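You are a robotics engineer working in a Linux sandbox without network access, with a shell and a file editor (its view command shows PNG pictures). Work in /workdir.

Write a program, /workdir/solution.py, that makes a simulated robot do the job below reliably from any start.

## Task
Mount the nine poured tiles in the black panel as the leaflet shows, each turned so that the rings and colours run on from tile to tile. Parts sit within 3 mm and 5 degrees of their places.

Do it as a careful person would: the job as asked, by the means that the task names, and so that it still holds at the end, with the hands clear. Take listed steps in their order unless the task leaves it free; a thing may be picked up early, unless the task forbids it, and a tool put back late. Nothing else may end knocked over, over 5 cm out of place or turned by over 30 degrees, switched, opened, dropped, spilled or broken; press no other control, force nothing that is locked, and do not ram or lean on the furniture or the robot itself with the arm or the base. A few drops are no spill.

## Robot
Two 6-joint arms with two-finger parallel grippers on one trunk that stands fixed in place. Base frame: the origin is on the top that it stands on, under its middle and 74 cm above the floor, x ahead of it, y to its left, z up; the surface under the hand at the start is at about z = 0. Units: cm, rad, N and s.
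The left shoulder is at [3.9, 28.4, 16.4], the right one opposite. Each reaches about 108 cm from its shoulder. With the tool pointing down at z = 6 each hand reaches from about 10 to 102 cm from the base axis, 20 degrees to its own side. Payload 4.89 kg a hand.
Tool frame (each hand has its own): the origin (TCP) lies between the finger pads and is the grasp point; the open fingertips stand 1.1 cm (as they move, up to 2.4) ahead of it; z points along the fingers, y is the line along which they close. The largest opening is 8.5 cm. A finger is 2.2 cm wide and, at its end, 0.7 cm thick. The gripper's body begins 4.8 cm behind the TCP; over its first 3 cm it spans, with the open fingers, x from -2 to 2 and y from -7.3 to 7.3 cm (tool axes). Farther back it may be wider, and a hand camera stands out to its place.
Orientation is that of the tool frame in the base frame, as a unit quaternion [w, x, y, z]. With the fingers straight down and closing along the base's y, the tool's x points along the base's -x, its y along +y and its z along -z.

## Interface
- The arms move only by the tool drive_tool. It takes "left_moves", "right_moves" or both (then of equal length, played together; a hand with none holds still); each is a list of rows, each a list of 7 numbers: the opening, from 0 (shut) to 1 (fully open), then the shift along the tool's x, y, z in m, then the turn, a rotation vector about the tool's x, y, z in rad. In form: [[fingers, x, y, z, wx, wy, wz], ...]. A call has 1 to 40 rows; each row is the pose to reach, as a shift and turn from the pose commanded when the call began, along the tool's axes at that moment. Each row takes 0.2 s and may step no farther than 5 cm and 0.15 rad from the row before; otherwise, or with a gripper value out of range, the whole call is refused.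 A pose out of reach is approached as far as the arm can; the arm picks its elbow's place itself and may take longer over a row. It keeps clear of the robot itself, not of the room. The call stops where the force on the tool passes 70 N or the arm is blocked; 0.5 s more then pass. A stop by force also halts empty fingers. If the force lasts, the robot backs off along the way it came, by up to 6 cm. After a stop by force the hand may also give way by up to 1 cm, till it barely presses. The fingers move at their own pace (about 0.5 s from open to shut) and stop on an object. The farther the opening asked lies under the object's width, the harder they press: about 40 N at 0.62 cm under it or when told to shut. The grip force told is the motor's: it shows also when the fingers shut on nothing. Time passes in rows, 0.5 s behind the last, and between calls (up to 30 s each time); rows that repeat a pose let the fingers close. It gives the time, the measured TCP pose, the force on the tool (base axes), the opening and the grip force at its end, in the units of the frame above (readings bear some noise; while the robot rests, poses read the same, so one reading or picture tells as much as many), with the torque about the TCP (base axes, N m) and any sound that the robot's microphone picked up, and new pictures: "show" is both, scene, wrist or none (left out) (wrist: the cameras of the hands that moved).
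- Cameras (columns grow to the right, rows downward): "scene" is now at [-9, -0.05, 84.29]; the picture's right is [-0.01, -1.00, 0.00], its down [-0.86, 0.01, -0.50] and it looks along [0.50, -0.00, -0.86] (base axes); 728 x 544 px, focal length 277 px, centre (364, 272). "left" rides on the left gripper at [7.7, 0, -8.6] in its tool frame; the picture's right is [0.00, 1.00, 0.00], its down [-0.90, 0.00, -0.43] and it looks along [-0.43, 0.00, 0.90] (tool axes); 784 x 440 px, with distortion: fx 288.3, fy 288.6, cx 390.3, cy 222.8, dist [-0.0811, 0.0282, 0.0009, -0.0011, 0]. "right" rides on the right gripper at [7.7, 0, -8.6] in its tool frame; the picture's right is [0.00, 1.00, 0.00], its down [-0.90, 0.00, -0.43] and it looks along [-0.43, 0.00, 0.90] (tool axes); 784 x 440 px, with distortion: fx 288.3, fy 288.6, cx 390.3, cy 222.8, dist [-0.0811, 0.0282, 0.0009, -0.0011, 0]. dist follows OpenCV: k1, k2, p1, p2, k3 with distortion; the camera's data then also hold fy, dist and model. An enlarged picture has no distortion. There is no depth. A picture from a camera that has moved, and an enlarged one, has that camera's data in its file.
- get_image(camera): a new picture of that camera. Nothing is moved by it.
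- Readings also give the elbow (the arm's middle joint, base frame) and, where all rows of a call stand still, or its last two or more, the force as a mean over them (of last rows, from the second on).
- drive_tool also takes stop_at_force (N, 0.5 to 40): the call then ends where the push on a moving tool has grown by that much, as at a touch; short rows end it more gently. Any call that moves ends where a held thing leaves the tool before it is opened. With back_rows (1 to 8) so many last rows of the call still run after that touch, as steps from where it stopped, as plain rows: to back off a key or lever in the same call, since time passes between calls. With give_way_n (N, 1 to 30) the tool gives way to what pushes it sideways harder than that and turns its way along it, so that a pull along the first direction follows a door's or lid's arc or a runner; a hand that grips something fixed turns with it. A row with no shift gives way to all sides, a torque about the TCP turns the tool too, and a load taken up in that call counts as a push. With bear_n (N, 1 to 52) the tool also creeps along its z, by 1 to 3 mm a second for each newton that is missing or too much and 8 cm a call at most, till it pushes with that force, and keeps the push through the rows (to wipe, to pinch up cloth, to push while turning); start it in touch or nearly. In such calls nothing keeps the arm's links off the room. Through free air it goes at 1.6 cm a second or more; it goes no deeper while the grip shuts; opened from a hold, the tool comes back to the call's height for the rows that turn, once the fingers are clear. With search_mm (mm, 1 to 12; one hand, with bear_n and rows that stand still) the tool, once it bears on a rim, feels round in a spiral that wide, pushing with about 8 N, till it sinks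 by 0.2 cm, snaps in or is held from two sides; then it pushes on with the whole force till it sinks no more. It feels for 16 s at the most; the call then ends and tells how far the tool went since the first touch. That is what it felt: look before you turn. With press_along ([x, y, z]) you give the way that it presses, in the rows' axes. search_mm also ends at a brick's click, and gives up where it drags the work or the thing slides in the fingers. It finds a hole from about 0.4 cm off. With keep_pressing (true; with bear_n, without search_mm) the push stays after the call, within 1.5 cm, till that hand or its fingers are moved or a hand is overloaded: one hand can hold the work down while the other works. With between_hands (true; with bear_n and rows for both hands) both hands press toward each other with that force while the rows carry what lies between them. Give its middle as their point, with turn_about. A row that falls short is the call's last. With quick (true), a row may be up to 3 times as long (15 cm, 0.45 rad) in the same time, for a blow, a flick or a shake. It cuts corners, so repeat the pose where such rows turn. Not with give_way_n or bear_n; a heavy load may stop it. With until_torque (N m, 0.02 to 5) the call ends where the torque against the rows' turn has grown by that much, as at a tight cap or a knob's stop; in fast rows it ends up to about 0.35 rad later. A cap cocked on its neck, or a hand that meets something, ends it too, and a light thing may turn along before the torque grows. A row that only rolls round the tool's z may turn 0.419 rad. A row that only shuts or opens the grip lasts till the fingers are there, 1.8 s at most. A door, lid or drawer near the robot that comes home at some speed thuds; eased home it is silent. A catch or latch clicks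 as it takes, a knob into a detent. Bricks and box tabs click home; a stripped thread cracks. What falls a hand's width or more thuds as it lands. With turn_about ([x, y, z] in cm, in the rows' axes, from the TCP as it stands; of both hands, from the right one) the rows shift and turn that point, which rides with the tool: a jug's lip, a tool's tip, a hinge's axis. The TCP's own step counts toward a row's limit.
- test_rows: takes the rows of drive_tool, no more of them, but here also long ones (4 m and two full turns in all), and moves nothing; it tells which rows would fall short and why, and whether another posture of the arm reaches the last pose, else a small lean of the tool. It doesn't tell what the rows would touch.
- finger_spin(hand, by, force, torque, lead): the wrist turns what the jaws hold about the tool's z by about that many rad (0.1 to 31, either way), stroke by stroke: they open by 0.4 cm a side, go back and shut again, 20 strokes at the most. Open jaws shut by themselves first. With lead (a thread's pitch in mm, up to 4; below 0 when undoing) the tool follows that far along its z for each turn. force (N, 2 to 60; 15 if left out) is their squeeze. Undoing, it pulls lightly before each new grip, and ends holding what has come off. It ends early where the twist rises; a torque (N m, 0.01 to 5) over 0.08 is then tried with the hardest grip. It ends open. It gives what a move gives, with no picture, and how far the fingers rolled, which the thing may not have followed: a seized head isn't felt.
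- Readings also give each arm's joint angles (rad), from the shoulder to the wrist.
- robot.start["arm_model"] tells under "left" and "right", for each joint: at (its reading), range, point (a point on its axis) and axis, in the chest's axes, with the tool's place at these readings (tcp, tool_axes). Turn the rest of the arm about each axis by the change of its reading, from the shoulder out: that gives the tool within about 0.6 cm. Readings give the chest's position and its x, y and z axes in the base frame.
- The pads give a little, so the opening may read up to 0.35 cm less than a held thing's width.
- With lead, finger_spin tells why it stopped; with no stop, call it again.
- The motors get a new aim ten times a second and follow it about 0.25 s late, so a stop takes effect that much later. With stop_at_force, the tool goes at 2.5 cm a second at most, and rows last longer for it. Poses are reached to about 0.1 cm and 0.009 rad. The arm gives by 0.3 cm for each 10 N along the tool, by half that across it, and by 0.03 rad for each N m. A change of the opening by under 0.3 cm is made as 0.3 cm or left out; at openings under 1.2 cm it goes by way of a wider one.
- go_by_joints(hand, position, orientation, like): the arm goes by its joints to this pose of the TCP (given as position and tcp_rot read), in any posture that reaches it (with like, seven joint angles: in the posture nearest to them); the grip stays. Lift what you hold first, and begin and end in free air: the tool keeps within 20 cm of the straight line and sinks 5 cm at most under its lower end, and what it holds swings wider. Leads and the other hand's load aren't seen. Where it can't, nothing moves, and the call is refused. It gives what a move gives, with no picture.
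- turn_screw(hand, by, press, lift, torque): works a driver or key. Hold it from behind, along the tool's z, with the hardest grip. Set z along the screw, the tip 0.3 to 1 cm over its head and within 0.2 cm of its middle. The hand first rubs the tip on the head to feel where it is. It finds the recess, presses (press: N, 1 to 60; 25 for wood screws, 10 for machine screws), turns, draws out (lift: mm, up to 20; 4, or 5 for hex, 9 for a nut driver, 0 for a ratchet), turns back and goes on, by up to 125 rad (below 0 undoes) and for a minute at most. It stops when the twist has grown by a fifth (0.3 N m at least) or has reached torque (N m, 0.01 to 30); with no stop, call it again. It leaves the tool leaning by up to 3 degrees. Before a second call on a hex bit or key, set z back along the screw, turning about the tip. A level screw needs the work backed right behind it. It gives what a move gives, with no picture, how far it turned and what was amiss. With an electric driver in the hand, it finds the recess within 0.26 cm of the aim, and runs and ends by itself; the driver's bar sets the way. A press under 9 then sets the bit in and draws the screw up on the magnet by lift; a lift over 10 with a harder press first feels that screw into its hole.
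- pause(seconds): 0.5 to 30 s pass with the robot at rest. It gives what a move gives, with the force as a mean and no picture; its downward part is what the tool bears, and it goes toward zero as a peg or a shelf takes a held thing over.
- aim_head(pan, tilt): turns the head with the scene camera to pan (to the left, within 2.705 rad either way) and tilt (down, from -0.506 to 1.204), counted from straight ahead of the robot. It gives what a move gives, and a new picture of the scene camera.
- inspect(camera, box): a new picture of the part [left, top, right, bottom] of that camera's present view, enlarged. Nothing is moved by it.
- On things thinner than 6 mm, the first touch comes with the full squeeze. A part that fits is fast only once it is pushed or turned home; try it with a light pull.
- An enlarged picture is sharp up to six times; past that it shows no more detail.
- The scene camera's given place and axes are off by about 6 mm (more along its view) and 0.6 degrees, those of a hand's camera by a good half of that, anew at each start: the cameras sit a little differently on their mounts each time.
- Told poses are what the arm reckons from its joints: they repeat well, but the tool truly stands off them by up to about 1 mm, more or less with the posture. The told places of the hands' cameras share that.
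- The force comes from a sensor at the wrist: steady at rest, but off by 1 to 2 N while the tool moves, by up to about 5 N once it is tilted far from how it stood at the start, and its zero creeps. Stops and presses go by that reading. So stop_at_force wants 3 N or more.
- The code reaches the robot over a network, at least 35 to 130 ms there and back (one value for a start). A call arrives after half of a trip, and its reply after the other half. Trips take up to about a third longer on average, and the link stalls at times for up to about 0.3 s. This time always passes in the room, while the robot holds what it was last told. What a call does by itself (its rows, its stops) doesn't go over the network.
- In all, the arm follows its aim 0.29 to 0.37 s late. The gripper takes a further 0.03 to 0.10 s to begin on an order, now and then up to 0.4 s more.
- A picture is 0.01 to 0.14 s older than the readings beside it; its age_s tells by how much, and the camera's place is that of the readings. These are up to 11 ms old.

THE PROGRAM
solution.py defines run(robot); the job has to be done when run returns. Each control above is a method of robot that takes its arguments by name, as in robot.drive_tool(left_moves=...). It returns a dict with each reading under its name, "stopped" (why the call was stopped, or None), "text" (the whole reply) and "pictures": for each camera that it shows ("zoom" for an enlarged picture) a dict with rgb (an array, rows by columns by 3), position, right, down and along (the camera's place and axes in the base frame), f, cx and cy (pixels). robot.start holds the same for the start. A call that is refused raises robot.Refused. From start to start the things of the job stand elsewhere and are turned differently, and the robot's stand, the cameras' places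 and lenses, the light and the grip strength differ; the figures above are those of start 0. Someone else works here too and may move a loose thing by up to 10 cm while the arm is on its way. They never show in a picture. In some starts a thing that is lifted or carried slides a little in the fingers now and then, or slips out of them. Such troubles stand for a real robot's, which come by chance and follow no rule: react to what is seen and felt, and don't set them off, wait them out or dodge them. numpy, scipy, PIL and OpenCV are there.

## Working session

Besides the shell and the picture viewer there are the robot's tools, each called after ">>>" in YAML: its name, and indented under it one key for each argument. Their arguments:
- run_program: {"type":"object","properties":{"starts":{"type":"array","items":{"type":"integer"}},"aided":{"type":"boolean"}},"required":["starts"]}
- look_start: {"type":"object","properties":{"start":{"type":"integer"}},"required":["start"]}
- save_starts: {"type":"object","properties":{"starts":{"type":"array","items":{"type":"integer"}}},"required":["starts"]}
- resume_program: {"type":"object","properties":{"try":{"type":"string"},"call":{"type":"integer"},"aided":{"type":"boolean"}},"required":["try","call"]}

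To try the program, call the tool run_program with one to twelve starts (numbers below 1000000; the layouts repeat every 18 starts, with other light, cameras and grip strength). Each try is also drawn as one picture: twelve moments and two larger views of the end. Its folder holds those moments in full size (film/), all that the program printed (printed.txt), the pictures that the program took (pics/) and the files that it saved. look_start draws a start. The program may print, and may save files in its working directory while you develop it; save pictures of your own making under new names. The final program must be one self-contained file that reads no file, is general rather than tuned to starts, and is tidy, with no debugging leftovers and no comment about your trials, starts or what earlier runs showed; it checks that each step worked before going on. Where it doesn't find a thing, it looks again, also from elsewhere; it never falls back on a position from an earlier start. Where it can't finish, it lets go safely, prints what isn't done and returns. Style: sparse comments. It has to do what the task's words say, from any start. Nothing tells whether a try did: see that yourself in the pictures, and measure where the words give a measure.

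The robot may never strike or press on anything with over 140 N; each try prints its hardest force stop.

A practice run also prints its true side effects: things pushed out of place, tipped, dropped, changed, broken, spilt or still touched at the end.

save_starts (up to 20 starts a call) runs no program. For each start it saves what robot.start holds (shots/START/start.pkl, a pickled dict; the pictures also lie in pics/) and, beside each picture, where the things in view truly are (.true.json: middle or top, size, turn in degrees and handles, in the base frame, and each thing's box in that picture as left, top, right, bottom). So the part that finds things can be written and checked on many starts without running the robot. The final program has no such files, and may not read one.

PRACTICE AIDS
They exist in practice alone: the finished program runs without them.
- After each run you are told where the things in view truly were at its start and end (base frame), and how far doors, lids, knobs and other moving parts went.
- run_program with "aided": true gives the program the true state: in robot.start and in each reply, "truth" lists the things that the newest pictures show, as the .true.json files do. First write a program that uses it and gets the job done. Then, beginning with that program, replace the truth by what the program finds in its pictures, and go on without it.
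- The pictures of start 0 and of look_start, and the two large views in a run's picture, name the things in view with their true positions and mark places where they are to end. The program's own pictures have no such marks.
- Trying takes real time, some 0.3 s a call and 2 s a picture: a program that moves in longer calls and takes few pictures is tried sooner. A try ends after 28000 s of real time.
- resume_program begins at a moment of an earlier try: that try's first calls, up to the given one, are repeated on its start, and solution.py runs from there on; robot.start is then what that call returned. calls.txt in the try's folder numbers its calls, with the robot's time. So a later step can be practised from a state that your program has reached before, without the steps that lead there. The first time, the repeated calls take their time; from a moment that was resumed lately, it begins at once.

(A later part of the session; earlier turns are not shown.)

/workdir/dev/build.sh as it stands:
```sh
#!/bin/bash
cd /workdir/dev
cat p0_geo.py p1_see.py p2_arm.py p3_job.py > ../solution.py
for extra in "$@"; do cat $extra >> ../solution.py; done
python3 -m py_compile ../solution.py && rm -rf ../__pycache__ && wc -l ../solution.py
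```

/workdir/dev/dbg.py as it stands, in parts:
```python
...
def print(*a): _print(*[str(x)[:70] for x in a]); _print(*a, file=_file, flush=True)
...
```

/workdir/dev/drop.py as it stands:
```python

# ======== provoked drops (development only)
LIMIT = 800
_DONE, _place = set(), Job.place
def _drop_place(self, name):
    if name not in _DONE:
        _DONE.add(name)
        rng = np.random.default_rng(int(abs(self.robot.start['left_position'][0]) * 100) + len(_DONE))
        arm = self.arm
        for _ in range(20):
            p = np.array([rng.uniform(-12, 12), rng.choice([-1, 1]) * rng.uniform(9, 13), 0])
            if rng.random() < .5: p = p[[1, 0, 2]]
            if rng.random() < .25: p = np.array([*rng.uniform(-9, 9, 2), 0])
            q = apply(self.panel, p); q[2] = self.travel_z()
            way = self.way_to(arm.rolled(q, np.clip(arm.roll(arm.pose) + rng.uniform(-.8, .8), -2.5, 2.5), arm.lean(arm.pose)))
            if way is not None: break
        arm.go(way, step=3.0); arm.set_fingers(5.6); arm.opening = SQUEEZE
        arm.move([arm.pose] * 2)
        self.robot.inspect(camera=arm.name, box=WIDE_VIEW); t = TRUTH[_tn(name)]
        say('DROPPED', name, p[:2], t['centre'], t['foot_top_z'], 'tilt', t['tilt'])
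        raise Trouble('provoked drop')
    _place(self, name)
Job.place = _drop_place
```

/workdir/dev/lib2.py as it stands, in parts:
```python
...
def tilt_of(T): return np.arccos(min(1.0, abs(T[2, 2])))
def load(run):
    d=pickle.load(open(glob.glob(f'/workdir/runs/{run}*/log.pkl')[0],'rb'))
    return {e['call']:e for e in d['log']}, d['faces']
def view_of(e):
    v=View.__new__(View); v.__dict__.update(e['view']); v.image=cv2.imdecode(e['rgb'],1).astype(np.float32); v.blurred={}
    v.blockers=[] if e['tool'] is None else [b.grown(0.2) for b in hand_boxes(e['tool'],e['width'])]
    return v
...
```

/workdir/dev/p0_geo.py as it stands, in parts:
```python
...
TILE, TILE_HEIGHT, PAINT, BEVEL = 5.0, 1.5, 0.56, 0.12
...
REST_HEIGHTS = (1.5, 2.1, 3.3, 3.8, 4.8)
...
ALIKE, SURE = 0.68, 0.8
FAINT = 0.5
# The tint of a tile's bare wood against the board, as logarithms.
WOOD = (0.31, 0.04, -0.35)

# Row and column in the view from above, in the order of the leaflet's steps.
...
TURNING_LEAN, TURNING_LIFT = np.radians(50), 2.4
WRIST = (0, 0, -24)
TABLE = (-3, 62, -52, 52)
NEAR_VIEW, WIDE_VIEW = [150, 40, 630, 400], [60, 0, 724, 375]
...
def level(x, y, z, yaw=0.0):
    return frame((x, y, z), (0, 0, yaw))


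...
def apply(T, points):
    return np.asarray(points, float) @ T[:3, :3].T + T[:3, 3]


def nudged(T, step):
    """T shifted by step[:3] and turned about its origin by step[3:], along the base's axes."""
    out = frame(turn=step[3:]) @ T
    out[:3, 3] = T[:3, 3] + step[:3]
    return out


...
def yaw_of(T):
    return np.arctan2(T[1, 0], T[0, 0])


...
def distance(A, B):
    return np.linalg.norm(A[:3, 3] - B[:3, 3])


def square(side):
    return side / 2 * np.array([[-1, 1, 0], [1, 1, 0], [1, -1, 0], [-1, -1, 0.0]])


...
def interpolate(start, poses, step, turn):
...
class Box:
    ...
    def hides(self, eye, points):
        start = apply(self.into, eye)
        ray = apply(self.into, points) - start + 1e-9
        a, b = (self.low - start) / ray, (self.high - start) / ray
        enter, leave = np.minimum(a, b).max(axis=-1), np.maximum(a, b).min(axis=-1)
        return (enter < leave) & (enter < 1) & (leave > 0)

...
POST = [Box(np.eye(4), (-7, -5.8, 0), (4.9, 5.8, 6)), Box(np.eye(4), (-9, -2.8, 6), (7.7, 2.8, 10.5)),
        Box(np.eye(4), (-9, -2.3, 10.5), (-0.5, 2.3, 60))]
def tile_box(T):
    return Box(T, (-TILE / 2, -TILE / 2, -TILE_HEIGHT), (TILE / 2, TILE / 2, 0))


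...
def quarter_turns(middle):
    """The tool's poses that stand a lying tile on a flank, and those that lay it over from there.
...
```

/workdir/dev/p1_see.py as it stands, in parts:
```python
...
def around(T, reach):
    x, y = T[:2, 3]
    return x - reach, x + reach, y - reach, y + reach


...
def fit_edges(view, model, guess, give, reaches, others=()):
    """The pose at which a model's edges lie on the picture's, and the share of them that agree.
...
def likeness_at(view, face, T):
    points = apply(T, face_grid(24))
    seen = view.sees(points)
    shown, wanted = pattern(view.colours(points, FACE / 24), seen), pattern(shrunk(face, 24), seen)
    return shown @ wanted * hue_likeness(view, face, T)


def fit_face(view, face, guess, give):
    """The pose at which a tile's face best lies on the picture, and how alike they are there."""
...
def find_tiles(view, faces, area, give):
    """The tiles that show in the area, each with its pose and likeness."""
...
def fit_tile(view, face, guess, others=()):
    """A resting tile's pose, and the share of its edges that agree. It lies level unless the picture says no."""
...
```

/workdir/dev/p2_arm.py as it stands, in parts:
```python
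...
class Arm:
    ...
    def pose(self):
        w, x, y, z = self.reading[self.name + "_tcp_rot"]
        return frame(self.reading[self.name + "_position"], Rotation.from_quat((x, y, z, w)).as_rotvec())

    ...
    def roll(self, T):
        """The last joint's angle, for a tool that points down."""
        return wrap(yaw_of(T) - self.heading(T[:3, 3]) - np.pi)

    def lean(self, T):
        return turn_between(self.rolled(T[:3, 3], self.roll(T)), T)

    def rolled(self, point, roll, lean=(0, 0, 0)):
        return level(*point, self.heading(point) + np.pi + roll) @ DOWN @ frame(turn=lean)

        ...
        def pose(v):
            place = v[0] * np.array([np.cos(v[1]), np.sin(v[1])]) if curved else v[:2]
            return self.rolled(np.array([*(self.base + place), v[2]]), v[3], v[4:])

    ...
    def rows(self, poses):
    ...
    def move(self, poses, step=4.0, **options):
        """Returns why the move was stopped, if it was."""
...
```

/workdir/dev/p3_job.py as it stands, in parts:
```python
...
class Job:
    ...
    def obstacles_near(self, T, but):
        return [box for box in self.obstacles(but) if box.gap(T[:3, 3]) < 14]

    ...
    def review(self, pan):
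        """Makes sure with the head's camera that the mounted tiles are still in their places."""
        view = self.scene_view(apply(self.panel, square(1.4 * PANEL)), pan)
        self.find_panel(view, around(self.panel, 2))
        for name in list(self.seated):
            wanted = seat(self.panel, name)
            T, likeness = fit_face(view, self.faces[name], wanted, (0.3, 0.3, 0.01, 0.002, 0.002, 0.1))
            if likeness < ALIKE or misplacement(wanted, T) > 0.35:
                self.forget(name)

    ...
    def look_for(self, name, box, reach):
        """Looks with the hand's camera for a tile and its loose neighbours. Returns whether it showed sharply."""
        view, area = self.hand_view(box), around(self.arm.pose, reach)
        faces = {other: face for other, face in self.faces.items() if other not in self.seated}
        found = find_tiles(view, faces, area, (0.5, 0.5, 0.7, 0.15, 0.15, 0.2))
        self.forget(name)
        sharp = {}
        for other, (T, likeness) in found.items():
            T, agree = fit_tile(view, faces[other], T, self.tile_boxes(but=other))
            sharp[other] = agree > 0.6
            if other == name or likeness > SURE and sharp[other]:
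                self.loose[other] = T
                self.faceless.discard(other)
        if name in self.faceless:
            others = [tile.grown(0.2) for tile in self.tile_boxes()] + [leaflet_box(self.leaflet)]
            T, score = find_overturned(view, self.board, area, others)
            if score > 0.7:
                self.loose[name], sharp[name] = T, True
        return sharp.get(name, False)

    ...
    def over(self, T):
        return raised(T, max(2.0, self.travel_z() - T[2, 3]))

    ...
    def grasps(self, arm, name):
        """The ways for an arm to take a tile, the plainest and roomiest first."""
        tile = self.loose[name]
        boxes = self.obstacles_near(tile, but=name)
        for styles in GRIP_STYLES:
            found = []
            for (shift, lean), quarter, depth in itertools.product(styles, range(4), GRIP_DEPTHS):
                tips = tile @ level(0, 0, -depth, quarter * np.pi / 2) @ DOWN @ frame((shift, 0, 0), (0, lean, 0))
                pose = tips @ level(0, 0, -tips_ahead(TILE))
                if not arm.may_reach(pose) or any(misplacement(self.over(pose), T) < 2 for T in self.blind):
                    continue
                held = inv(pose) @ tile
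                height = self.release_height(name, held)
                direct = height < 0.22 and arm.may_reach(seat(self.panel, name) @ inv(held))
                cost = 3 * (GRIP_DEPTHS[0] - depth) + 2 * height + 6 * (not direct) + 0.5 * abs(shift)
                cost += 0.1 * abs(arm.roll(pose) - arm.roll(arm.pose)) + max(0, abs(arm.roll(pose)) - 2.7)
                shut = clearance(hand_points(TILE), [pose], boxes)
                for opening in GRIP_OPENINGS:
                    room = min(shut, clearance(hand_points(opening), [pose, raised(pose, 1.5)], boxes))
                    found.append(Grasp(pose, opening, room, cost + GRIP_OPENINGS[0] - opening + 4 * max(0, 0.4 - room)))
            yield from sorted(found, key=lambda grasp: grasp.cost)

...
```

```bash
cd /workdir/dev; cat > t40.py <<'E'
from lib2 import *
import multiprocessing as mp
R=pickle.load(open('/tmp/fits.pkl','rb'))
def fit2(view, face, guess, others=()):
    reaches, ray = (0.15, 0.08, 0.05), guess[:3, 3] - view.eye
    fits = []
    for z in REST_HEIGHTS:
        if abs(z - guess[2, 3]) < 1.2:
            flat = level(*view.eye + ray * (z - view.eye[2]) / ray[2], yaw_of(guess))
            flat, _ = fit_face(view, face, flat, (0.3, 0.3, 0.01, 0.002, 0.002, 0.1))
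            fits.append(fit_edges(view, tile_edges, flat, (0.1, 0.1, 0.04, 0.006, 0.006, 0.02), reaches, others))
    frees = [fit_edges(view, tile_edges, guess, (0.1, 0.1, 0.3, 0.04, 0.04, 0.02), reaches, others),
             fit_edges(view, tile_edges, guess, (0.4, 0.4, 1.0, 0.15, 0.15, 0.05), (0.5, 0.3) + reaches, others)]
    return fits, frees, [[likeness_at(view,face,T) for T,_ in x] for x in (fits,frees)]
def one(a):
    i,k=a; r=R[i]; v=view_of(r['e']); v.blockers+=POST; G=r['guess']
    if k:
        rng=np.random.default_rng(i*7+k); ray=G[:3,3]-v.eye; ray/=-ray[2]
        G=nudged(G,np.r_[ray*rng.choice([-1,1])*rng.uniform(.5,1.2),rng.normal(0,.12,2),0]); G,l=fit_face(v,r['face'],G,(0.5, 0.5, 0.7, 0.15, 0.15, 0.2))
    return i,k,G,fit2(v,r['face'],G,[tile_box(T) for T in r['oth']])
if __name__=='__main__':
    with mp.Pool(2) as p: pickle.dump(p.map(one,[(i,k) for i in range(len(R)) for k in range(3)]),open('/tmp/f2.pkl','wb'))
E
time python3 t40.py
cat > t41.py <<'E'
from lib2 import *
R=pickle.load(open('/tmp/fits.pkl','rb')); X=pickle.load(open('/tmp/f2.pkl','rb'))
def old(G,fits,frees,L):
    free=frees[0]; flat = max(fits, key=lambda fit: fit[1] - 0.05 * distance(fit[0], free[0]), default=(G, 0.0))
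    T, agree = free if free[1] > flat[1] + 0.12 else flat
    return T if agree > 0.5 else G
def new(w,m,pen,pd=.05):
    def f(G,fits,frees,L):
        fr=[(T,a+w*l-pen*j,a) for j,((T,a),l) in enumerate(zip(frees,L[1]))]; free=max(fr,key=lambda x:x[1])
        fl=[(T,a+w*l-pd*distance(T,free[0]),a) for (T,a),l in zip(fits,L[0])]; flat=max(fl,key=lambda x:x[1],default=(G,0,0))
        T,_,a=free if free[1]>flat[1]+m else flat
        return T if a>.5 else G
    return f
for nm,f in [('old',old)]+[(a,new(*a)) for a in ((0,.12,0),(0,.12,.05),(1,.12,0),(1,.12,.05),(2,.12,0),(1,.08,0),(1,.16,0),(1,.12,0,.15),(1,.12,0,.3),(3,.15,0,.15))]:
    E=np.array([(*(apply(T,(0,0,-.75))-R[i]['t']['centre']),np.degrees(tilt_of(T))-R[i]['t']['tilt']) for i,k,G,(a,b,L) in X for T in [f(G,a,b,L)]])
    odd=np.array([R[i]['odd'] for i,*_ in X]); near=np.array([R[i]['e']['tool'][2,3]<15 for i,*_ in X]); bad=(np.abs(E[:,:3]).max(1)>.4)|(np.abs(E[:,3])>7)
    print(nm,*['| %d rms %s bad %d'%(m.sum(),np.sqrt((E[m,2:]**2).mean(0)),bad[m].sum()) for m in (odd&near,~odd&near,~near)])
E
python3 t41.py
```

```text
old | 144 rms [0.12 0.95] bad 3 | 282 rms [0.08 0.75] bad 3 | 126 rms [0.26 4.55] bad 14
(0, 0.12, 0) | 144 rms [0.32 3.54] bad 6 | 282 rms [0.09 0.78] bad 5 | 126 rms [0.32 3.42] bad 18
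(0, 0.12, 0.05) | 144 rms [0.32 3.59] bad 6 | 282 rms [0.09 0.78] bad 5 | 126 rms [0.25 3.49] bad 15
(1, 0.12, 0) | 144 rms [0.29 3.14] bad 4 | 282 rms [0.09 2.63] bad 5 | 126 rms [0.28 4.8 ] bad 14
(1, 0.12, 0.05) | 144 rms [0.28 3.03] bad 4 | 282 rms [0.09 2.63] bad 5 | 126 rms [0.28 4.8 ] bad 14
(2, 0.12, 0) | 144 rms [0.27 3.37] bad 4 | 282 rms [0.09 3.2 ] bad 6 | 126 rms [0.28 4.8 ] bad 14
(1, 0.08, 0) | 144 rms [0.29 3.14] bad 4 | 282 rms [0.1  3.21] bad 8 | 126 rms [0.27 3.91] bad 13
(1, 0.16, 0) | 144 rms [0.29 3.14] bad 4 | 282 rms [0.08 0.75] bad 3 | 126 rms [0.28 5.05] bad 14
(1, 0.12, 0, 0.15) | 144 rms [0.29 3.14] bad 4 | 282 rms [0.1  3.21] bad 8 | 126 rms [0.29 4.62] bad 14
(1, 0.12, 0, 0.3) | 144 rms [0.29 3.14] bad 4 | 282 rms [0.17 3.43] bad 13 | 126 rms [0.31 4.27] bad 18
(3, 0.15, 0, 0.15) | 144 rms [0.23 3.87] bad 4 | 282 rms [0.09 3.2 ] bad 6 | 126 rms [0.26 4.73] bad 10
real	2m2.843s
user	3m59.105s
sys	0m3.024s
```

```bash
cd /workdir/dev; cat > t42.py <<'E'
from lib2 import *
import multiprocessing as mp
R=pickle.load(open('/tmp/fits.pkl','rb'))
give=(0.5, 0.5, 0.7, 0.15, 0.15, 0.2)
def one(a):
    i,k=a; r=R[i]; v=view_of(r['e']); v.blockers+=POST; oth=[tile_box(T) for T in r['oth']]
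    f=find_tiles(v,{0:r['face']},around(r['e']['tool'],(11,8.13)[k]),give)
    if not f: return [[0,0,0,0]]*3
    G=f[0][0]; out=[]
    for n in range(3):
        T,ag=fit_tile(v,r['face'],G,oth); out.append((*(apply(T,(0,0,-.75))-r['t']['centre']),np.degrees(tilt_of(T))-r['t']['tilt']))
        G,_=fit_face(v,r['face'],G,give)
    return out
if __name__=='__main__':
    J=[(i,k) for i in range(len(R)) for k in range(2)]
    with mp.Pool(2) as p: A=np.array(p.map(one,J))
    odd=np.array([R[i]['odd'] for i,_ in J]); near=np.array([R[i]['e']['tool'][2,3]<15 for i,_ in J])
    for n in range(3):
        E=A[:,n]; bad=(np.abs(E[:,:3]).max(1)>.4)|(np.abs(E[:,3])>7)
        print(n,*['| %d rms %s bad %d'%(m.sum(),np.sqrt((E[m,2:]**2).mean(0)),bad[m].sum()) for m in (odd&near,~odd&near,~near)])
        print('   ',['%s:%d:%s'%(R[J[j][0]]['run'],R[J[j][0]]['e']['call'],R[J[j][0]]['n']) for j in np.flatnonzero(bad&near)])
E
time python3 t42.py
```

```text
0 | 96 rms [0.2  1.84] bad 5 | 188 rms [0.08 0.75] bad 2 | 84 rms [0.22 5.16] bad 8
    ['021_start200:45:centre', '021_start200:45:centre', '021_start202:74:yellow', '021_start202:74:yellow', '027_start15:417:pink', '027_start15:420:pink', '027_start15:423:pink']
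1 | 96 rms [0.11 0.63] bad 2 | 188 rms [0.08 0.75] bad 2 | 84 rms [0.21 4.08] bad 7
    ['021_start200:45:centre', '021_start200:45:centre', '021_start202:74:yellow', '021_start202:74:yellow']
2 | 96 rms [0.11 0.55] bad 2 | 188 rms [0.08 0.75] bad 2 | 84 rms [0.2 2.6] bad 6
    ['021_start200:45:centre', '021_start200:45:centre', '021_start202:74:yellow', '021_start202:74:yellow']
real	4m54.206s
user	9m36.981s
sys	0m3.527s
```

```bash
cd /workdir/dev; python3 - <<'E'
def edit(f,*pairs):
    s=open(f).read()
    for a,b in pairs:
        assert s.count(a)==1,(f,a,s.count(a))
        s=s.replace(a,b)
    open(f,'w').write(s)
edit('p0_geo.py',('''WRIST = (0, 0, -24)
''','''CAMERA, WRIST = (7.7, 0, -8.6), (0, 0, -24)
'''),('''FAINT = 0.5
''','''FAINT = 0.5
# How far a fit may shift and turn a tile that lies level, and one that may lean.
FLAT_GIVE, FREE_GIVE = (0.3, 0.3, 0.01, 0.002, 0.002, 0.1), (0.5, 0.5, 0.7, 0.15, 0.15, 0.2)
'''))
edit('p1_see.py',('''    reaches, ray = (0.15, 0.08, 0.05), guess[:3, 3] - view.eye
''','''    guess, _ = fit_face(view, face, guess, FREE_GIVE)
    reaches, ray = (0.15, 0.08, 0.05), guess[:3, 3] - view.eye
'''),('fit_face(view, face, flat, (0.3, 0.3, 0.01, 0.002, 0.002, 0.1))','fit_face(view, face, flat, FLAT_GIVE)'))
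edit('p3_job.py',('wanted, (0.3, 0.3, 0.01, 0.002, 0.002, 0.1))','wanted, FLAT_GIVE)'),
('find_tiles(view, faces, area, (0.5, 0.5, 0.7, 0.15, 0.15, 0.2))','find_tiles(view, faces, area, FREE_GIVE)'),
('''                cost += 0.1 * abs(arm.roll(pose) - arm.roll(arm.pose)) + max(0, abs(arm.roll(pose)) - 2.7)
''','''                cost += 0.1 * abs(arm.roll(pose) - arm.roll(arm.pose)) + max(0, abs(arm.roll(pose)) - 2.7)
                cost += 3 * any(part.hides(apply(self.over(pose), CAMERA), corners).any() for part in POST)
'''),('''        boxes = self.obstacles_near(tile, but=name)
        for styles''','''        boxes, corners = self.obstacles_near(tile, but=name), apply(tile, square(TILE))
        for styles'''))
E
./build.sh dbg.py drop.py; awk 'length>120{print FILENAME": "FNR}' p*.py
```

```text
1412 ../solution.py
probe.py: 6
probe.py: 7
probe.py: 15
```

>>> run_program:
  starts: [200,201,203,206,207,208]
  aided: true

```text
start 200: the program ran to its end; ended at 1375 s after 651 calls; force stops 0; side effects: none; picture: runs/028_start200/film.png
truly, at the start (base frame, cm): mounting panel middle [27.1, 4.0, 1.5], turned -90.0 degrees; blue poured tile middle [15.0, 27.3, 1.4], turned 143.0 degrees; purple poured tile middle [36.7, -25.0, 1.4], turned -155.0 degrees; pink poured tile middle [24.0, 28.6, 1.4], turned -66.0 degrees; teal poured tile middle [41.8, -12.6, 1.4], turned 159.0 degrees; white poured tile middle [5.7, -13.1, 0.8], turned -164.0 degrees; red poured tile middle [42.4, 22.8, 1.4], turned 179.0 degrees; green poured tile middle [21.7, -24.7, 1.4], turned 2.0 degrees; yellow poured tile middle [28.6, 21.0, 1.4], turned 93.0 degrees; orange poured tile middle [42.7, 2.3, 1.4], turned 30.0 degrees; leaflet middle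 [57.8, 4.0, 13.3], turned -90.0 degrees; tile work board middle [30.3, 4.0, 0.3], turned -90.0 degrees
truly, at the end (base frame, cm): mounting panel middle [27.1, 4.0, 1.5], turned -90.0 degrees; blue poured tile middle [33.5, 10.4, 2.6], turned -90.0 degrees; purple poured tile middle [33.5, 4.0, 2.6], turned -90.0 degrees; pink poured tile middle [33.5, -2.4, 2.6], turned -90.0 degrees; teal poured tile middle [27.1, 10.3, 2.6], turned -90.0 degrees; white poured tile middle [27.1, 4.0, 2.6], turned -90.0 degrees; red poured tile middle [27.0, -2.4, 2.6], turned -90.0 degrees; green poured tile middle [40.7, 4.6, 3.1], turned 3.0 degrees; yellow poured tile middle [20.7, 4.0, 2.6], turned -90.0 degrees; orange poured tile middle [20.6, -2.4, 2.6], turned -90.0 degrees; teal mailer front wall middle [-5.3, -82.0, 0.2], turned to 0.0 degrees (shut 90.0, open 0.0); teal mailer left front ear middle [-5.2, -71.0, 0.2], turned to -0.0 degrees (shut 90.0, open 0.0)
truly, parts that move: teal mailer lid turns from 90 (shut) to 0 (open) degrees: -0 at the start, -0 to -0 on the way, -0 at the end; teal mailer left lid wing turns from 90 (shut) to 0 (open) degrees: 0 at the start, 0 to 0 on the way, 0 at the end; teal mailer front wall turns from 90 (shut) to 0 (open) degrees: 0 at the start, 0 to 0 on the way, 0 at the end; teal mailer left front ear turns from 90 (shut) to 0 (open) degrees: -0 at the start, -0 to -0 on the way, -0 at the end; teal mailer left inner wall turns from 90 (shut) to 0 (open) degrees: 0 at the start, 0 to 0 on the way, 0 at the end; teal mailer tuck flap turns from 90 (shut) to 0 (open) degrees: -0 at the start, -0 to -0 on the way, -0 at the end; teal mailer right lid wing turns from 90 (shut) to 0 (open) degrees: 0 at the start, 0 to 0 on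 the way, 0 at the end; teal mailer back wall turns from 90 (shut) to 0 (open) degrees: -0 at the start, -0 to -0 on the way, -0 at the end
provoked drop
provoked drop
the fingers did not close on a tile's sides
the fingers did not close on a tile's sides
the fingers did not close on a tile's sides
the fingers did not close on a tile's sides
provoked drop
provoked drop
provoked drop
provoked drop
provoked drop
the green tile is not to be seen
provoked drop
provoked drop
the green tile is not to be seen
Not mounted: green

start 201: the program ran to its end; ended at 1456 s after 686 calls; force stops 0; side effects: none; picture: runs/028_start201/film.png
truly, at the start (base frame, cm): mounting panel middle [32.1, -1.0, 1.5], turned -90.0 degrees; blue poured tile middle [16.3, 12.9, 1.1], turned -93.0 degrees; purple poured tile middle [49.0, -8.6, 1.4], turned -8.0 degrees; pink poured tile middle [35.5, 31.3, 1.4], turned -161.0 degrees; teal poured tile middle [47.3, 2.5, 1.4], turned -165.0 degrees; white poured tile middle [24.3, -22.5, 1.4], turned -84.0 degrees; red poured tile middle [42.0, 20.3, 1.4], turned 14.0 degrees; green poured tile middle [27.9, -31.8, 1.4], turned -11.0 degrees; yellow poured tile middle [31.7, 20.5, 1.4], turned 168.0 degrees; orange poured tile middle [37.7, -23.1, 1.4], turned -115.0 degrees; leaflet middle [62.8, -1.0, 13.3], turned -90.0 degrees; tile work board middle [35.3, -1.0, 0.3], turned -90.0 degrees
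truly, at the end (base frame, cm): mounting panel middle [32.1, -1.0, 1.5], turned -90.0 degrees; blue poured tile middle [34.3, 12.3, 3.1], turned -85.0 degrees; purple poured tile middle [38.5, -1.0, 2.6], turned -90.0 degrees; pink poured tile middle [38.5, -7.4, 2.6], turned -90.0 degrees; teal poured tile middle [32.0, 5.4, 2.6], turned -91.0 degrees; white poured tile middle [32.1, -0.9, 2.6], turned -90.0 degrees; red poured tile middle [32.0, -7.4, 2.6], turned -90.0 degrees; green poured tile middle [25.7, 5.4, 2.6], turned -90.0 degrees; yellow poured tile middle [25.7, -1.0, 2.6], turned -89.0 degrees; orange poured tile middle [25.7, -7.4, 2.6], turned -90.0 degrees
truly, parts that move: teal mailer tuck flap turns from 90 (shut) to 0 (open) degrees: -0 at the start, -0 to -0 on the way, -0 at the end; teal mailer left lid wing turns from 90 (shut) to 0 (open) degrees: 0 at the start, 0 to 0 on the way, 0 at the end; teal mailer lid turns from 90 (shut) to 0 (open) degrees: -0 at the start, -0 to -0 on the way, -0 at the end; teal mailer left inner wall turns from 90 (shut) to 0 (open) degrees: 0 at the start, 0 to 0 on the way, 0 at the end; teal mailer left wall top turns from 90 (shut) to 0 (open) degrees: 0 at the start, 0 to 0 on the way, 0 at the end; teal mailer right lid wing turns from 90 (shut) to 0 (open) degrees: 0 at the start, 0 to 0 on the way, 0 at the end; teal mailer back wall turns from 90 (shut) to 0 (open) degrees: -0 at the start, -0 to -0 on the way, -0 at the end; teal mailer right back ear turns from 90 (shut) to 0 (open) degrees: 0 at the start, 0 to 0 on the way, 0 at the end
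provoked drop
provoked drop
the left arm did not arrive: stopped in row 4 (left hand): the held th
provoked drop
provoked drop
provoked drop
provoked drop
the left arm did not arrive: stopped in row 5 (left hand): the held th
the orange tile is not where it was
the orange tile is not where it was
provoked drop
provoked drop
provoked drop
the blue tile is not to be seen
the blue tile is not to be seen
Not mounted: blue

start 203: the program ran to its end; ended at 696 s after 423 calls; force stops 0; side effects: none; picture: runs/028_start203/film.png
truly, at the start (base frame, cm): mounting panel middle [32.0, 9.0, 1.5], turned -90.0 degrees; blue poured tile middle [25.4, 32.4, 1.4], turned -3.0 degrees; purple poured tile middle [36.5, -22.3, 1.4], turned -25.0 degrees; pink poured tile middle [36.4, 36.8, 1.4], turned 69.0 degrees; teal poured tile middle [47.7, 13.1, 1.4], turned -86.0 degrees; white poured tile middle [19.0, -7.0, 1.4], turned 116.0 degrees; red poured tile middle [41.4, 28.2, 1.4], turned -163.0 degrees; green poured tile middle [21.7, -15.2, 1.4], turned -74.0 degrees; yellow poured tile middle [27.9, 24.6, 1.4], turned 34.0 degrees; orange poured tile middle [41.2, -10.9, 1.4], turned -137.0 degrees; leaflet middle [63.1, 8.0, 13.3], turned -89.0 degrees; tile work board middle [35.3, 9.0, 0.3], turned -90.0 degrees
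truly, at the end (base frame, cm): mounting panel middle [32.1, 9.0, 1.5], turned -90.0 degrees; blue poured tile middle [38.4, 15.5, 2.6], turned -90.0 degrees; purple poured tile middle [38.4, 9.0, 2.6], turned -90.0 degrees; pink poured tile middle [38.5, 2.7, 2.6], turned -90.0 degrees; teal poured tile middle [32.1, 15.5, 2.6], turned -90.0 degrees; white poured tile middle [32.1, 8.9, 2.6], turned -90.0 degrees; red poured tile middle [32.2, 2.7, 2.6], turned -90.0 degrees; green poured tile middle [25.7, 15.3, 2.6], turned -90.0 degrees; yellow poured tile middle [25.7, 9.0, 2.6], turned -90.0 degrees; orange poured tile middle [25.8, 2.6, 2.6], turned -89.0 degrees
truly, parts that move: teal mailer tuck flap turns from 90 (shut) to 0 (open) degrees: -0 at the start, -0 to -0 on the way, -0 at the end; teal mailer left lid wing turns from 90 (shut) to 0 (open) degrees: 0 at the start, 0 to 0 on the way, 0 at the end; teal mailer lid turns from 90 (shut) to 0 (open) degrees: -0 at the start, -0 to -0 on the way, -0 at the end; teal mailer left inner wall turns from 90 (shut) to 0 (open) degrees: 0 at the start, 0 to 0 on the way, 0 at the end; teal mailer right back ear turns from 90 (shut) to 0 (open) degrees: 0 at the start, 0 to 0 on the way, 0 at the end; teal mailer back wall turns from 90 (shut) to 0 (open) degrees: -0 at the start, -0 to -0 on the way, -0 at the end
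provoked drop
provoked drop
provoked drop
provoked drop
provoked drop
provoked drop
provoked drop
provoked drop
provoked drop
All nine tiles are mounted.

start 206: the program ran to its end; ended at 1272 s after 596 calls; force stops 0; side effects: none; picture: runs/028_start206/film.png
truly, at the start (base frame, cm): mounting panel middle [32.1, 14.0, 1.5], turned -90.0 degrees; purple poured tile middle [29.1, -19.6, 1.4], turned 8.0 degrees; pink poured tile middle [30.0, 38.3, 1.4], turned -80.0 degrees; teal poured tile middle [47.7, 1.5, 1.4], turned 67.0 degrees; white poured tile middle [12.7, 27.2, 0.8], turned -6.0 degrees; red poured tile middle [46.5, 31.5, 1.4], turned 137.0 degrees; green poured tile middle [15.9, 4.8, 1.1], turned -48.0 degrees; yellow poured tile middle [33.6, 31.0, 1.4], turned 93.0 degrees; orange poured tile middle [33.6, -3.0, 1.4], turned -88.0 degrees; leaflet middle [62.8, 14.0, 13.3], turned -90.0 degrees; tile work board middle [35.3, 14.0, 0.3], turned -90.0 degrees
truly, at the end (base frame, cm): mounting panel middle [32.1, 14.0, 1.5], turned -90.0 degrees; blue poured tile middle [45.1, 6.5, 3.1], turned 14.0 degrees; purple poured tile middle [38.5, 14.1, 2.6], turned -90.0 degrees; pink poured tile middle [38.4, 7.6, 2.6], turned -90.0 degrees; teal poured tile middle [32.0, 20.3, 2.6], turned -90.0 degrees; white poured tile middle [32.1, 14.0, 2.6], turned -90.0 degrees; red poured tile middle [32.1, 7.7, 2.6], turned -90.0 degrees; green poured tile middle [25.6, 20.4, 2.6], turned -90.0 degrees; yellow poured tile middle [25.7, 13.9, 2.6], turned -90.0 degrees; orange poured tile middle [25.7, 7.7, 2.6], turned -90.0 degrees
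truly, parts that move: teal mailer lid turns from 90 (shut) to 0 (open) degrees: -0 at the start, -0 to -0 on the way, -0 at the end; teal mailer tuck flap turns from 90 (shut) to 0 (open) degrees: -0 at the start, -0 to -0 on the way, -0 at the end; teal mailer right back ear turns from 90 (shut) to 0 (open) degrees: 0 at the start, 0 to 0 on the way, 0 at the end; teal mailer back wall turns from 90 (shut) to 0 (open) degrees: -0 at the start, -0 to -0 on the way, -0 at the end; teal mailer left lid wing turns from 90 (shut) to 0 (open) degrees: 0 at the start, 0 to 0 on the way, 0 at the end; teal mailer right outer wall turns from 90 (shut) to 0 (open) degrees: -0 at the start, -0 to -0 on the way, -0 at the end; teal mailer left outer wall turns from 90 (shut) to 0 (open) degrees: -0 at the start, -0 to -0 on the way, -0 at the end; teal mailer left inner wall turns from 90 (shut) to 0 (open) degrees: 0 at the start, 0 to 0 on the way, 0 at the end
provoked drop
provoked drop
provoked drop
provoked drop
provoked drop
provoked drop
provoked drop
provoked drop
provoked drop
the blue tile is not to be seen
the blue tile is not to be seen
Not mounted: blue

start 207: the program crashed; ended at 1847 s after 800 calls; force stops 0; side effects: none; picture: runs/028_start207/film.png
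truly, at the start (base frame, cm): mounting panel middle [31.8, 4.7, 1.5], turned -90.0 degrees; blue poured tile middle [20.7, 31.2, 1.4], turned -14.0 degrees; purple poured tile middle [40.5, -22.3, 1.4], turned 63.0 degrees; pink poured tile middle [39.9, 30.4, 1.4], turned -34.0 degrees; teal poured tile middle [45.9, -13.9, 1.4], turned -71.0 degrees; white poured tile middle [16.3, 9.6, 1.1], turned 59.0 degrees; red poured tile middle [31.0, 19.5, 1.4], turned -96.0 degrees; green poured tile middle [27.7, -23.7, 1.4], turned 44.0 degrees; yellow poured tile middle [46.7, 12.8, 1.4], turned -96.0 degrees; orange poured tile middle [28.3, -11.0, 1.4], turned -132.0 degrees; leaflet middle [62.8, 4.0, 13.3], turned -90.0 degrees; tile work board middle [35.1, 4.7, 0.3], turned -90.0 degrees
truly, at the end (base frame, cm): mounting panel middle [31.8, 4.7, 1.5], turned -90.0 degrees; blue poured tile middle [38.3, 11.0, 2.6], turned -90.0 degrees; purple poured tile middle [38.3, 4.6, 2.6], turned -91.0 degrees; pink poured tile middle [38.1, -1.7, 2.6], turned -90.0 degrees; teal poured tile middle [31.8, 11.1, 2.6], turned -91.0 degrees; white poured tile middle [31.9, 4.6, 2.6], turned -90.0 degrees; red poured tile middle [31.8, -1.6, 2.6], turned -90.0 degrees; green poured tile middle [25.5, 11.1, 2.6], turned -90.0 degrees; yellow poured tile middle [30.1, 28.1, 1.4], turned 90.0 degrees; orange poured tile middle [39.6, 19.3, 3.1], turned -33.0 degrees; tile work board middle [35.1, 4.7, 0.3], turned -90.0 degrees; teal mailer left lid wing middle [26.0, -72.0, 0.2], turned to 0.0 degrees (shut 90.0, open 0.0); teal mailer left inner wall middle [8.5, -63.1, 0.2], turned to 0.0 degrees (shut 90.0, open 0.0)
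truly, parts that move: teal mailer tuck flap turns from 90 (shut) to 0 (open) degrees: -0 at the start, -0 to -0 on the way, -0 at the end; teal mailer lid turns from 90 (shut) to 0 (open) degrees: -0 at the start, -0 to -0 on the way, -0 at the end; teal mailer back wall turns from 90 (shut) to 0 (open) degrees: -0 at the start, -0 to -0 on the way, -0 at the end; teal mailer right back ear turns from 90 (shut) to 0 (open) degrees: 0 at the start, 0 to 0 on the way, 0 at the end; teal mailer left inner wall turns from 90 (shut) to 0 (open) degrees: 0 at the start, 0 to 0 on the way, 0 at the end; teal mailer left wall top turns from 90 (shut) to 0 (open) degrees: 0 at the start, 0 to 0 on the way, 0 at the end; teal mailer left outer wall turns from 90 (shut) to 0 (open) degrees: -0 at the start, -0 to -0 on the way, -0 at the end; teal mailer left lid wing turns from 90 (shut) to 0 (open) degrees: 0 at the start, 0 to 0 on the way, 0 at the end
 None
the left arm did not arrive: None
the left arm did not arrive: None
the left arm did not arrive: None
the left arm did not arrive: None
the left arm did not arrive: None
the left arm did not arrive: None
the left arm did not arrive: None
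the left arm did not arrive: None
the left arm did not arrive: None
the left arm did not arrive: None
the left arm did not arrive: None
the left arm did not arrive: None
the left arm did not arrive: None
provoked drop
the left arm did not arrive: None
the left arm did not arrive: None
the left arm did not arrive: None
the left arm did not arrive: None
the left arm did not arrive: None
the left arm did not arrive: None
the left arm did not arrive: None
the left arm did not arrive: None
the left arm did not arrive: None
the left arm did not arrive: None
the left arm did not arrive: None
the left arm did not arrive: None
the left arm did not arrive: None
the left arm did not arrive: None
the left arm did not arrive: None
the left arm did not arrive: None
the left arm did not arrive: None
the left arm did not arrive: None
the left arm did not arrive: None
the left arm did not arrive: None
the left arm did not arrive: None
provoked drop
provoked drop
provoked drop
the orange tile is not to be seen
provoked drop
provoked drop
the fingers did not close on a tile's sides
provoked drop
the yellow tile is not to be seen
Traceback (most recent call last):
  File "solution.py", line 1386, in run
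    try: _run(_Robot(robot))
         ~~~~^^^^^^^^^^^^^^^
  File "solution.py", line 1305, in run
    job.mount(name)
    ~~~~~~~~~^^^^^^
  File "solution.py", line 1279, in mount
    self.search(name)
    ~~~~~~~~~~~^^^^^^
  File "solution.py", line 1012, in search
    self.arm.go(way)
    ~~~~~~~~~~~^^^^^
  File "solution.py", line 782, in go
    stopped = self.move(poses, step)
  File "solution.py", line 774, in move
    self.reading = self.robot.drive_tool(**{self.name + "_moves": rows + rows[-1:]}, show="none", **options)
                   ~~~~~~~~~~~~~~~~~~~~~^^^^^^^^^^^^^^^^^^^^^^^^^^^^^^^^^^^^^^^^^^^^^^^^^^^^^^^^^^^^^^^^^^^^
  File "solution.py", line 1339, in call
    if CLOCK[1] > LIMIT: raise RuntimeError('too many calls')
                         ^^^^^^^^^^^^^^^^^^^^^^^^^^^^^^^^^^^^
RuntimeError: too many calls

start 208: the program ran to its end; ended at 1169 s after 535 calls; force stops 0; side effects: none; picture: runs/028_start208/film.png
truly, at the start (base frame, cm): mounting panel middle [27.1, 9.0, 1.5], turned -90.0 degrees; blue poured tile middle [17.5, 27.9, 1.4], turned 169.0 degrees; purple poured tile middle [23.9, -22.5, 1.4], turned 5.0 degrees; pink poured tile middle [33.2, 35.6, 1.4], turned 151.0 degrees; teal poured tile middle [40.3, -8.0, 1.4], turned 57.0 degrees; white poured tile middle [11.9, -0.4, 1.1], turned -9.0 degrees; red poured tile middle [41.7, 11.4, 1.4], turned 2.0 degrees; green poured tile middle [14.8, -10.5, 1.4], turned -88.0 degrees; yellow poured tile middle [37.2, 25.9, 1.4], turned 10.0 degrees; orange poured tile middle [30.5, -7.3, 1.4], turned -76.0 degrees; leaflet middle [57.8, 9.0, 13.3], turned -90.0 degrees; tile work board middle [30.3, 9.0, 0.3], turned -90.0 degrees
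truly, at the end (base frame, cm): mounting panel middle [27.1, 9.0, 1.5], turned -90.0 degrees; blue poured tile middle [33.5, 15.5, 2.6], turned -90.0 degrees; purple poured tile middle [33.5, 9.0, 2.6], turned -90.0 degrees; pink poured tile middle [33.4, 2.6, 2.6], turned -90.0 degrees; teal poured tile middle [27.1, 15.4, 2.6], turned -90.0 degrees; white poured tile middle [27.1, 9.0, 2.6], turned -90.0 degrees; red poured tile middle [27.1, 2.6, 2.6], turned -90.0 degrees; green poured tile middle [20.6, 15.4, 2.6], turned -90.0 degrees; yellow poured tile middle [20.7, 9.0, 2.6], turned -91.0 degrees; orange poured tile middle [20.8, 2.5, 2.6], turned -90.0 degrees; teal mailer front wall middle [-5.3, -77.0, 0.2], turned to 0.0 degrees (shut 90.0, open 0.0); teal mailer right front ear middle [-5.2, -88.0, 0.2], turned to -0.0 degrees (shut 90.0, open 0.0)
truly, parts that move: teal mailer lid turns from 90 (shut) to 0 (open) degrees: -0 at the start, -0 to -0 on the way, -0 at the end; teal mailer right lid wing turns from 90 (shut) to 0 (open) degrees: 0 at the start, 0 to 0 on the way, 0 at the end; teal mailer front wall turns from 90 (shut) to 0 (open) degrees: 0 at the start, 0 to 0 on the way, 0 at the end; teal mailer tuck flap turns from 90 (shut) to 0 (open) degrees: -0 at the start, -0 to -0 on the way, -0 at the end; teal mailer right back ear turns from 90 (shut) to 0 (open) degrees: 0 at the start, 0 to 0 on the way, 0 at the end; teal mailer back wall turns from 90 (shut) to 0 (open) degrees: -0 at the start, -0 to -0 on the way, -0 at the end; teal mailer left inner wall turns from 90 (shut) to 0 (open) degrees: 0 at the start, 0 to 0 on the way, 0 at the end; teal mailer right front ear turns from 90 (shut) to 0 (open) degrees: -0 at the start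, -0 to -0 on the way, -0 at the end
provoked drop
the centre tile is in its place already
provoked drop
the yellow tile is not to be seen
provoked drop
provoked drop
the fingers met something at the red tile
provoked drop
provoked drop
provoked drop
the green tile is in its place already
provoked drop
provoked drop
All nine tiles are mounted.
```

```bash
cd /workdir/runs; grep -v "no way" 028_start207/debug.txt | grep -B9 -A5 -m1 "did not arrive" | cut -c1-185; grep -h DROPPED 028*/debug.txt | awk '$NF>25' | cut -c1-120
```

```text
[  208 #98]   overturned [16.42 -1.4   1.88] 8 score 0.90 [('yellow', [16.6, -1.4, 1.1], 172)]
[  208 #98] look yellow err(-0.18 0.00 0.03 yaw -180.0 tilt 8.1/172) {} agree 0.00
[  208 #99] plan yellow left open 6.4 room 0.56 cost 1.04 roll -1.92 held [ 0.   -0.    1.39] lean [-0.03  0.14  0.  ] way 6
[  221 #102]   overturned [16.4  -1.34  1.92] 7 score 0.88 [('yellow', [16.6, -1.4, 1.1], 172)]
[  221 #102] look yellow err(-0.20 0.06 0.07 yaw 180.0 tilt 6.6/172) {} agree 0.00
[  221 #103] plan yellow left open 6.4 room 0.78 cost 0.73 roll -1.92 held [0.   0.   1.39] lean [-0.01  0.11  0.  ] way 1
[  233 #106]   guarded None z 3.31 F [-0.2, 0.2, 0.4] w 6.41
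[  236 #129] turning left [29.93 28.75  3.48] roll 1.57
[  251 #132]   guarded stopped in row 12 (left hand): the force on the tool changed by as much as was asked; the commanded pose now l z 3.62 F [0.3, -0.1, 0.2] w 4.97
the left arm did not arrive: None
the left arm did not arrive: None
the left arm did not arrive: None
the left arm did not arrive: None
the left arm did not arrive: None
the left arm did not arrive: None
[  536 #330] DROPPED green [-0.28 10.79] [40.7, 4.6, 3.1] [0.6, 5.6] tilt 89
[  372 #235] DROPPED orange [  7.58 -12.15] [12.9, -9.2, 0.8] [0.0, 1.5] tilt 180
[  764 #442] DROPPED blue [-9.57  1.19] [34.3, 12.3, 3.1] [0.6, 5.6] tilt 89
[  356 #222] DROPPED orange [3.34 8.7 ] [44.1, 5.6, 2.4] [0.6, 4.2] tilt 27
[  405 #258] DROPPED green [ 7.04 11.22] [48.7, 2.7, 1.4] [0.6, 2.1] tilt 180
[  651 #392] DROPPED blue [10.58 10.23] [44.0, -1.6, 2.5] [0.6, 4.4] tilt 31
[  460 #275] DROPPED green [ 4.87 10.24] [44.0, 11.1, 2.4] [0.6, 4.3] tilt 28
[  588 #365] DROPPED blue [ 7.96 10.49] [45.1, 6.5, 3.1] [0.6, 5.6] tilt 89
[  142 #74] DROPPED yellow [ 10.67 -11.77] [16.6, -1.4, 1.1] [0.0, 2.3] tilt 172
[  301 #170] DROPPED purple [11.15 -9.43] [21.8, -11.2, 1.4] [0.6, 2.1] tilt 180
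[  573 #346] DROPPED orange [-11.41   6.41] [38.2, 19.4, 3.1] [0.6, 5.6] tilt 89
[ 1118 #528] DROPPED pink [-9.47  3.99] [35.6, 15.0, 3.3] [1.4, 5.3] tilt 31
[  157 #80] DROPPED yellow [-11.68 -11.29] [15.2, 23.9, 3.1] [0.6, 5.6] tilt 89
[  614 #217] DROPPED purple [-10.42  -5.74] [22.4, 21.1, 2.4] [0.6, 4.2] tilt 26
```

```bash
cd /workdir/runs; sed -n '130,138p' 028_start207/calls.txt; cd ../dev; python3 - <<'E'
from lib2 import *
L,F=load('028_start207')
for c,e in L.items():
    if 100<c<330: print(c, e['tool'] is not None and (e['tool'][:3,3].round(1), round(np.degrees(tilt_of(e['tool']))), e['width']), e['truth']['yellow']['centre'],e['truth']['yellow']['tilt'])
E
ls ../runs/028_start207/film
```

```text
130 243.2 s drive_tool
131 248.0 s drive_tool
132 250.9 s drive_tool
133 252.5 s drive_tool
134 254.0 s drive_tool
135 256.2 s drive_tool
136 257.9 s drive_tool
137 258.9 s drive_tool
138 259.8 s drive_tool
102 (array([16.2, -1.4,  8. ]), 8, 6.41) [16.6, -1.4, 1.1] 172
159 (array([ 40.9, -21.7,   8.3]), 1, 6.43) [29.9, 28.0, 1.4] 180
172 (array([22.2, -6.3, 17. ]), 0, 4.32) [29.9, 28.0, 1.4] 180
178 False [29.9, 28.0, 1.4] 180
180 False [29.9, 28.0, 1.4] 180
182 False [29.9, 28.0, 1.4] 180
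184 False [29.9, 28.0, 1.4] 180
187 (array([32.5,  5.2, 17.2]), 0, 4.27) [29.9, 28.0, 1.4] 180
190 (array([22.2, -6.3, 16.9]), 0, 4.27) [29.9, 28.0, 1.4] 180
193 (array([ 21.6, -11.2,   8. ]), 0, 6.41) [29.9, 28.0, 1.4] 180
263 (array([31.4, 19.9,  8. ]), 0, 6.41) [30.0, 28.0, 1.4] 180
276 (array([32. , -1.7, 17. ]), 0, 4.27) [30.0, 28.0, 1.4] 180
279 (array([33. , -2. ,  8.5]), 0, 6.41) [30.0, 28.0, 1.4] 180
288 (array([31.7, -1.7,  8. ]), 0, 4.99) [30.0, 28.0, 1.4] 180
291 (array([31.7, -1.7,  5.5]), 0, 4.99) [30.0, 28.0, 1.4] 180
296 (array([31.8, -1.7,  7.9]), 1, 5.4) [30.0, 28.0, 1.4] 180
299 (array([ 45.8, -13.9,   8. ]), 0, 6.41) [30.0, 28.0, 1.4] 180
312 (array([21.7, -1.3, 17. ]), 0, 4.32) [30.0, 28.0, 1.4] 180
315 (array([21.9, -1. ,  8.4]), 0, 6.41) [30.0, 28.0, 1.4] 180
324 (array([31.8, 11.1,  8. ]), 0, 4.99) [30.0, 28.0, 1.4] 180
327 (array([31.8, 11.2,  5.5]), 0, 4.99) [30.0, 28.0, 1.4] 180
00_0s.png
01_76s.png
02_195s.png
03_341s.png
04_587s.png
05_758s.png
06_1061s.png
07_1281s.png
08_1292s.png
09_1517s.png
10_1685s.png
11_1847s.png
```

View /workdir/runs/028_start207/film.png

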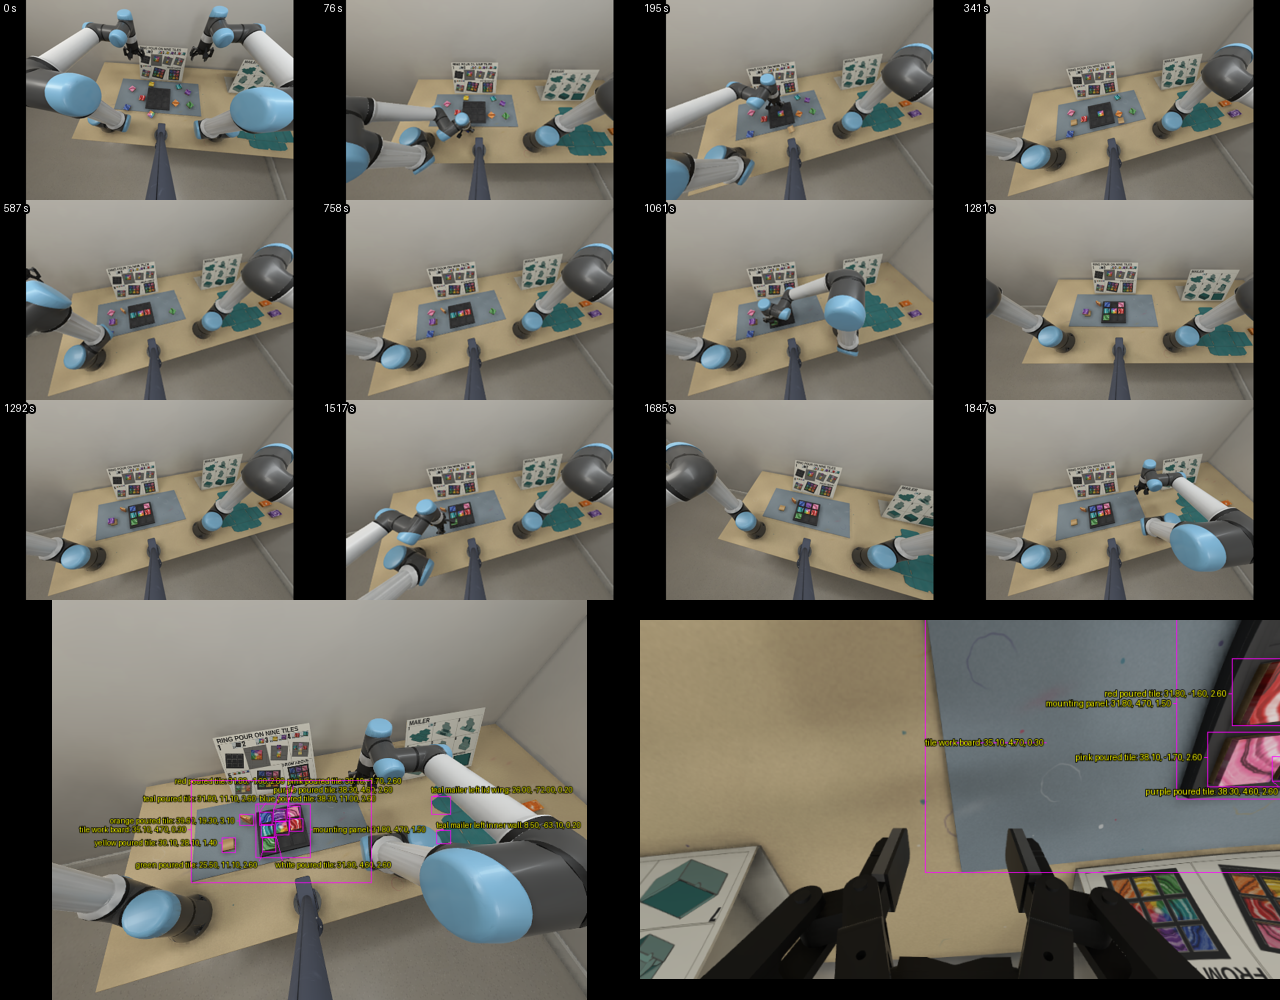

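```bash
cd /workdir/dev; cat > res1.py <<'E'

import pickle
np.set_printoptions(precision=2, suppress=True, linewidth=200)
def run(robot):
    if 'arm_model' not in robot.start: robot.start['arm_model'] = pickle.load(open('/workdir/shots/0/start.pkl', 'rb'))['arm_model']
    arm = Arm(robot, 'left'); arm.opening = 6.4
    print(arm.pose[:3, 3], arm.lean(arm.pose), arm.roll(arm.pose), robot.start['left_joint angles'])
    middle = arm.rolled(np.array([29.93, 28.05, 1.4]), np.pi / 2)
    poses = list(itertools.chain(*quarter_turns(middle)))
    print(robot.test_rows(left_moves=arm.rows(poses))['text'][:300])
    print(robot.test_rows(left_moves=arm.rows(interpolate(arm.pose, poses[:1], 4, .135)))['text'][:300])
    arm.move(poses[:1]); print(poses[0][:3, 3], arm.pose[:3, 3], arm.reading['left_joint angles'], arm.reading['text'][:400])
E
./build.sh res1.py
```

```text
1324 ../solution.py
```

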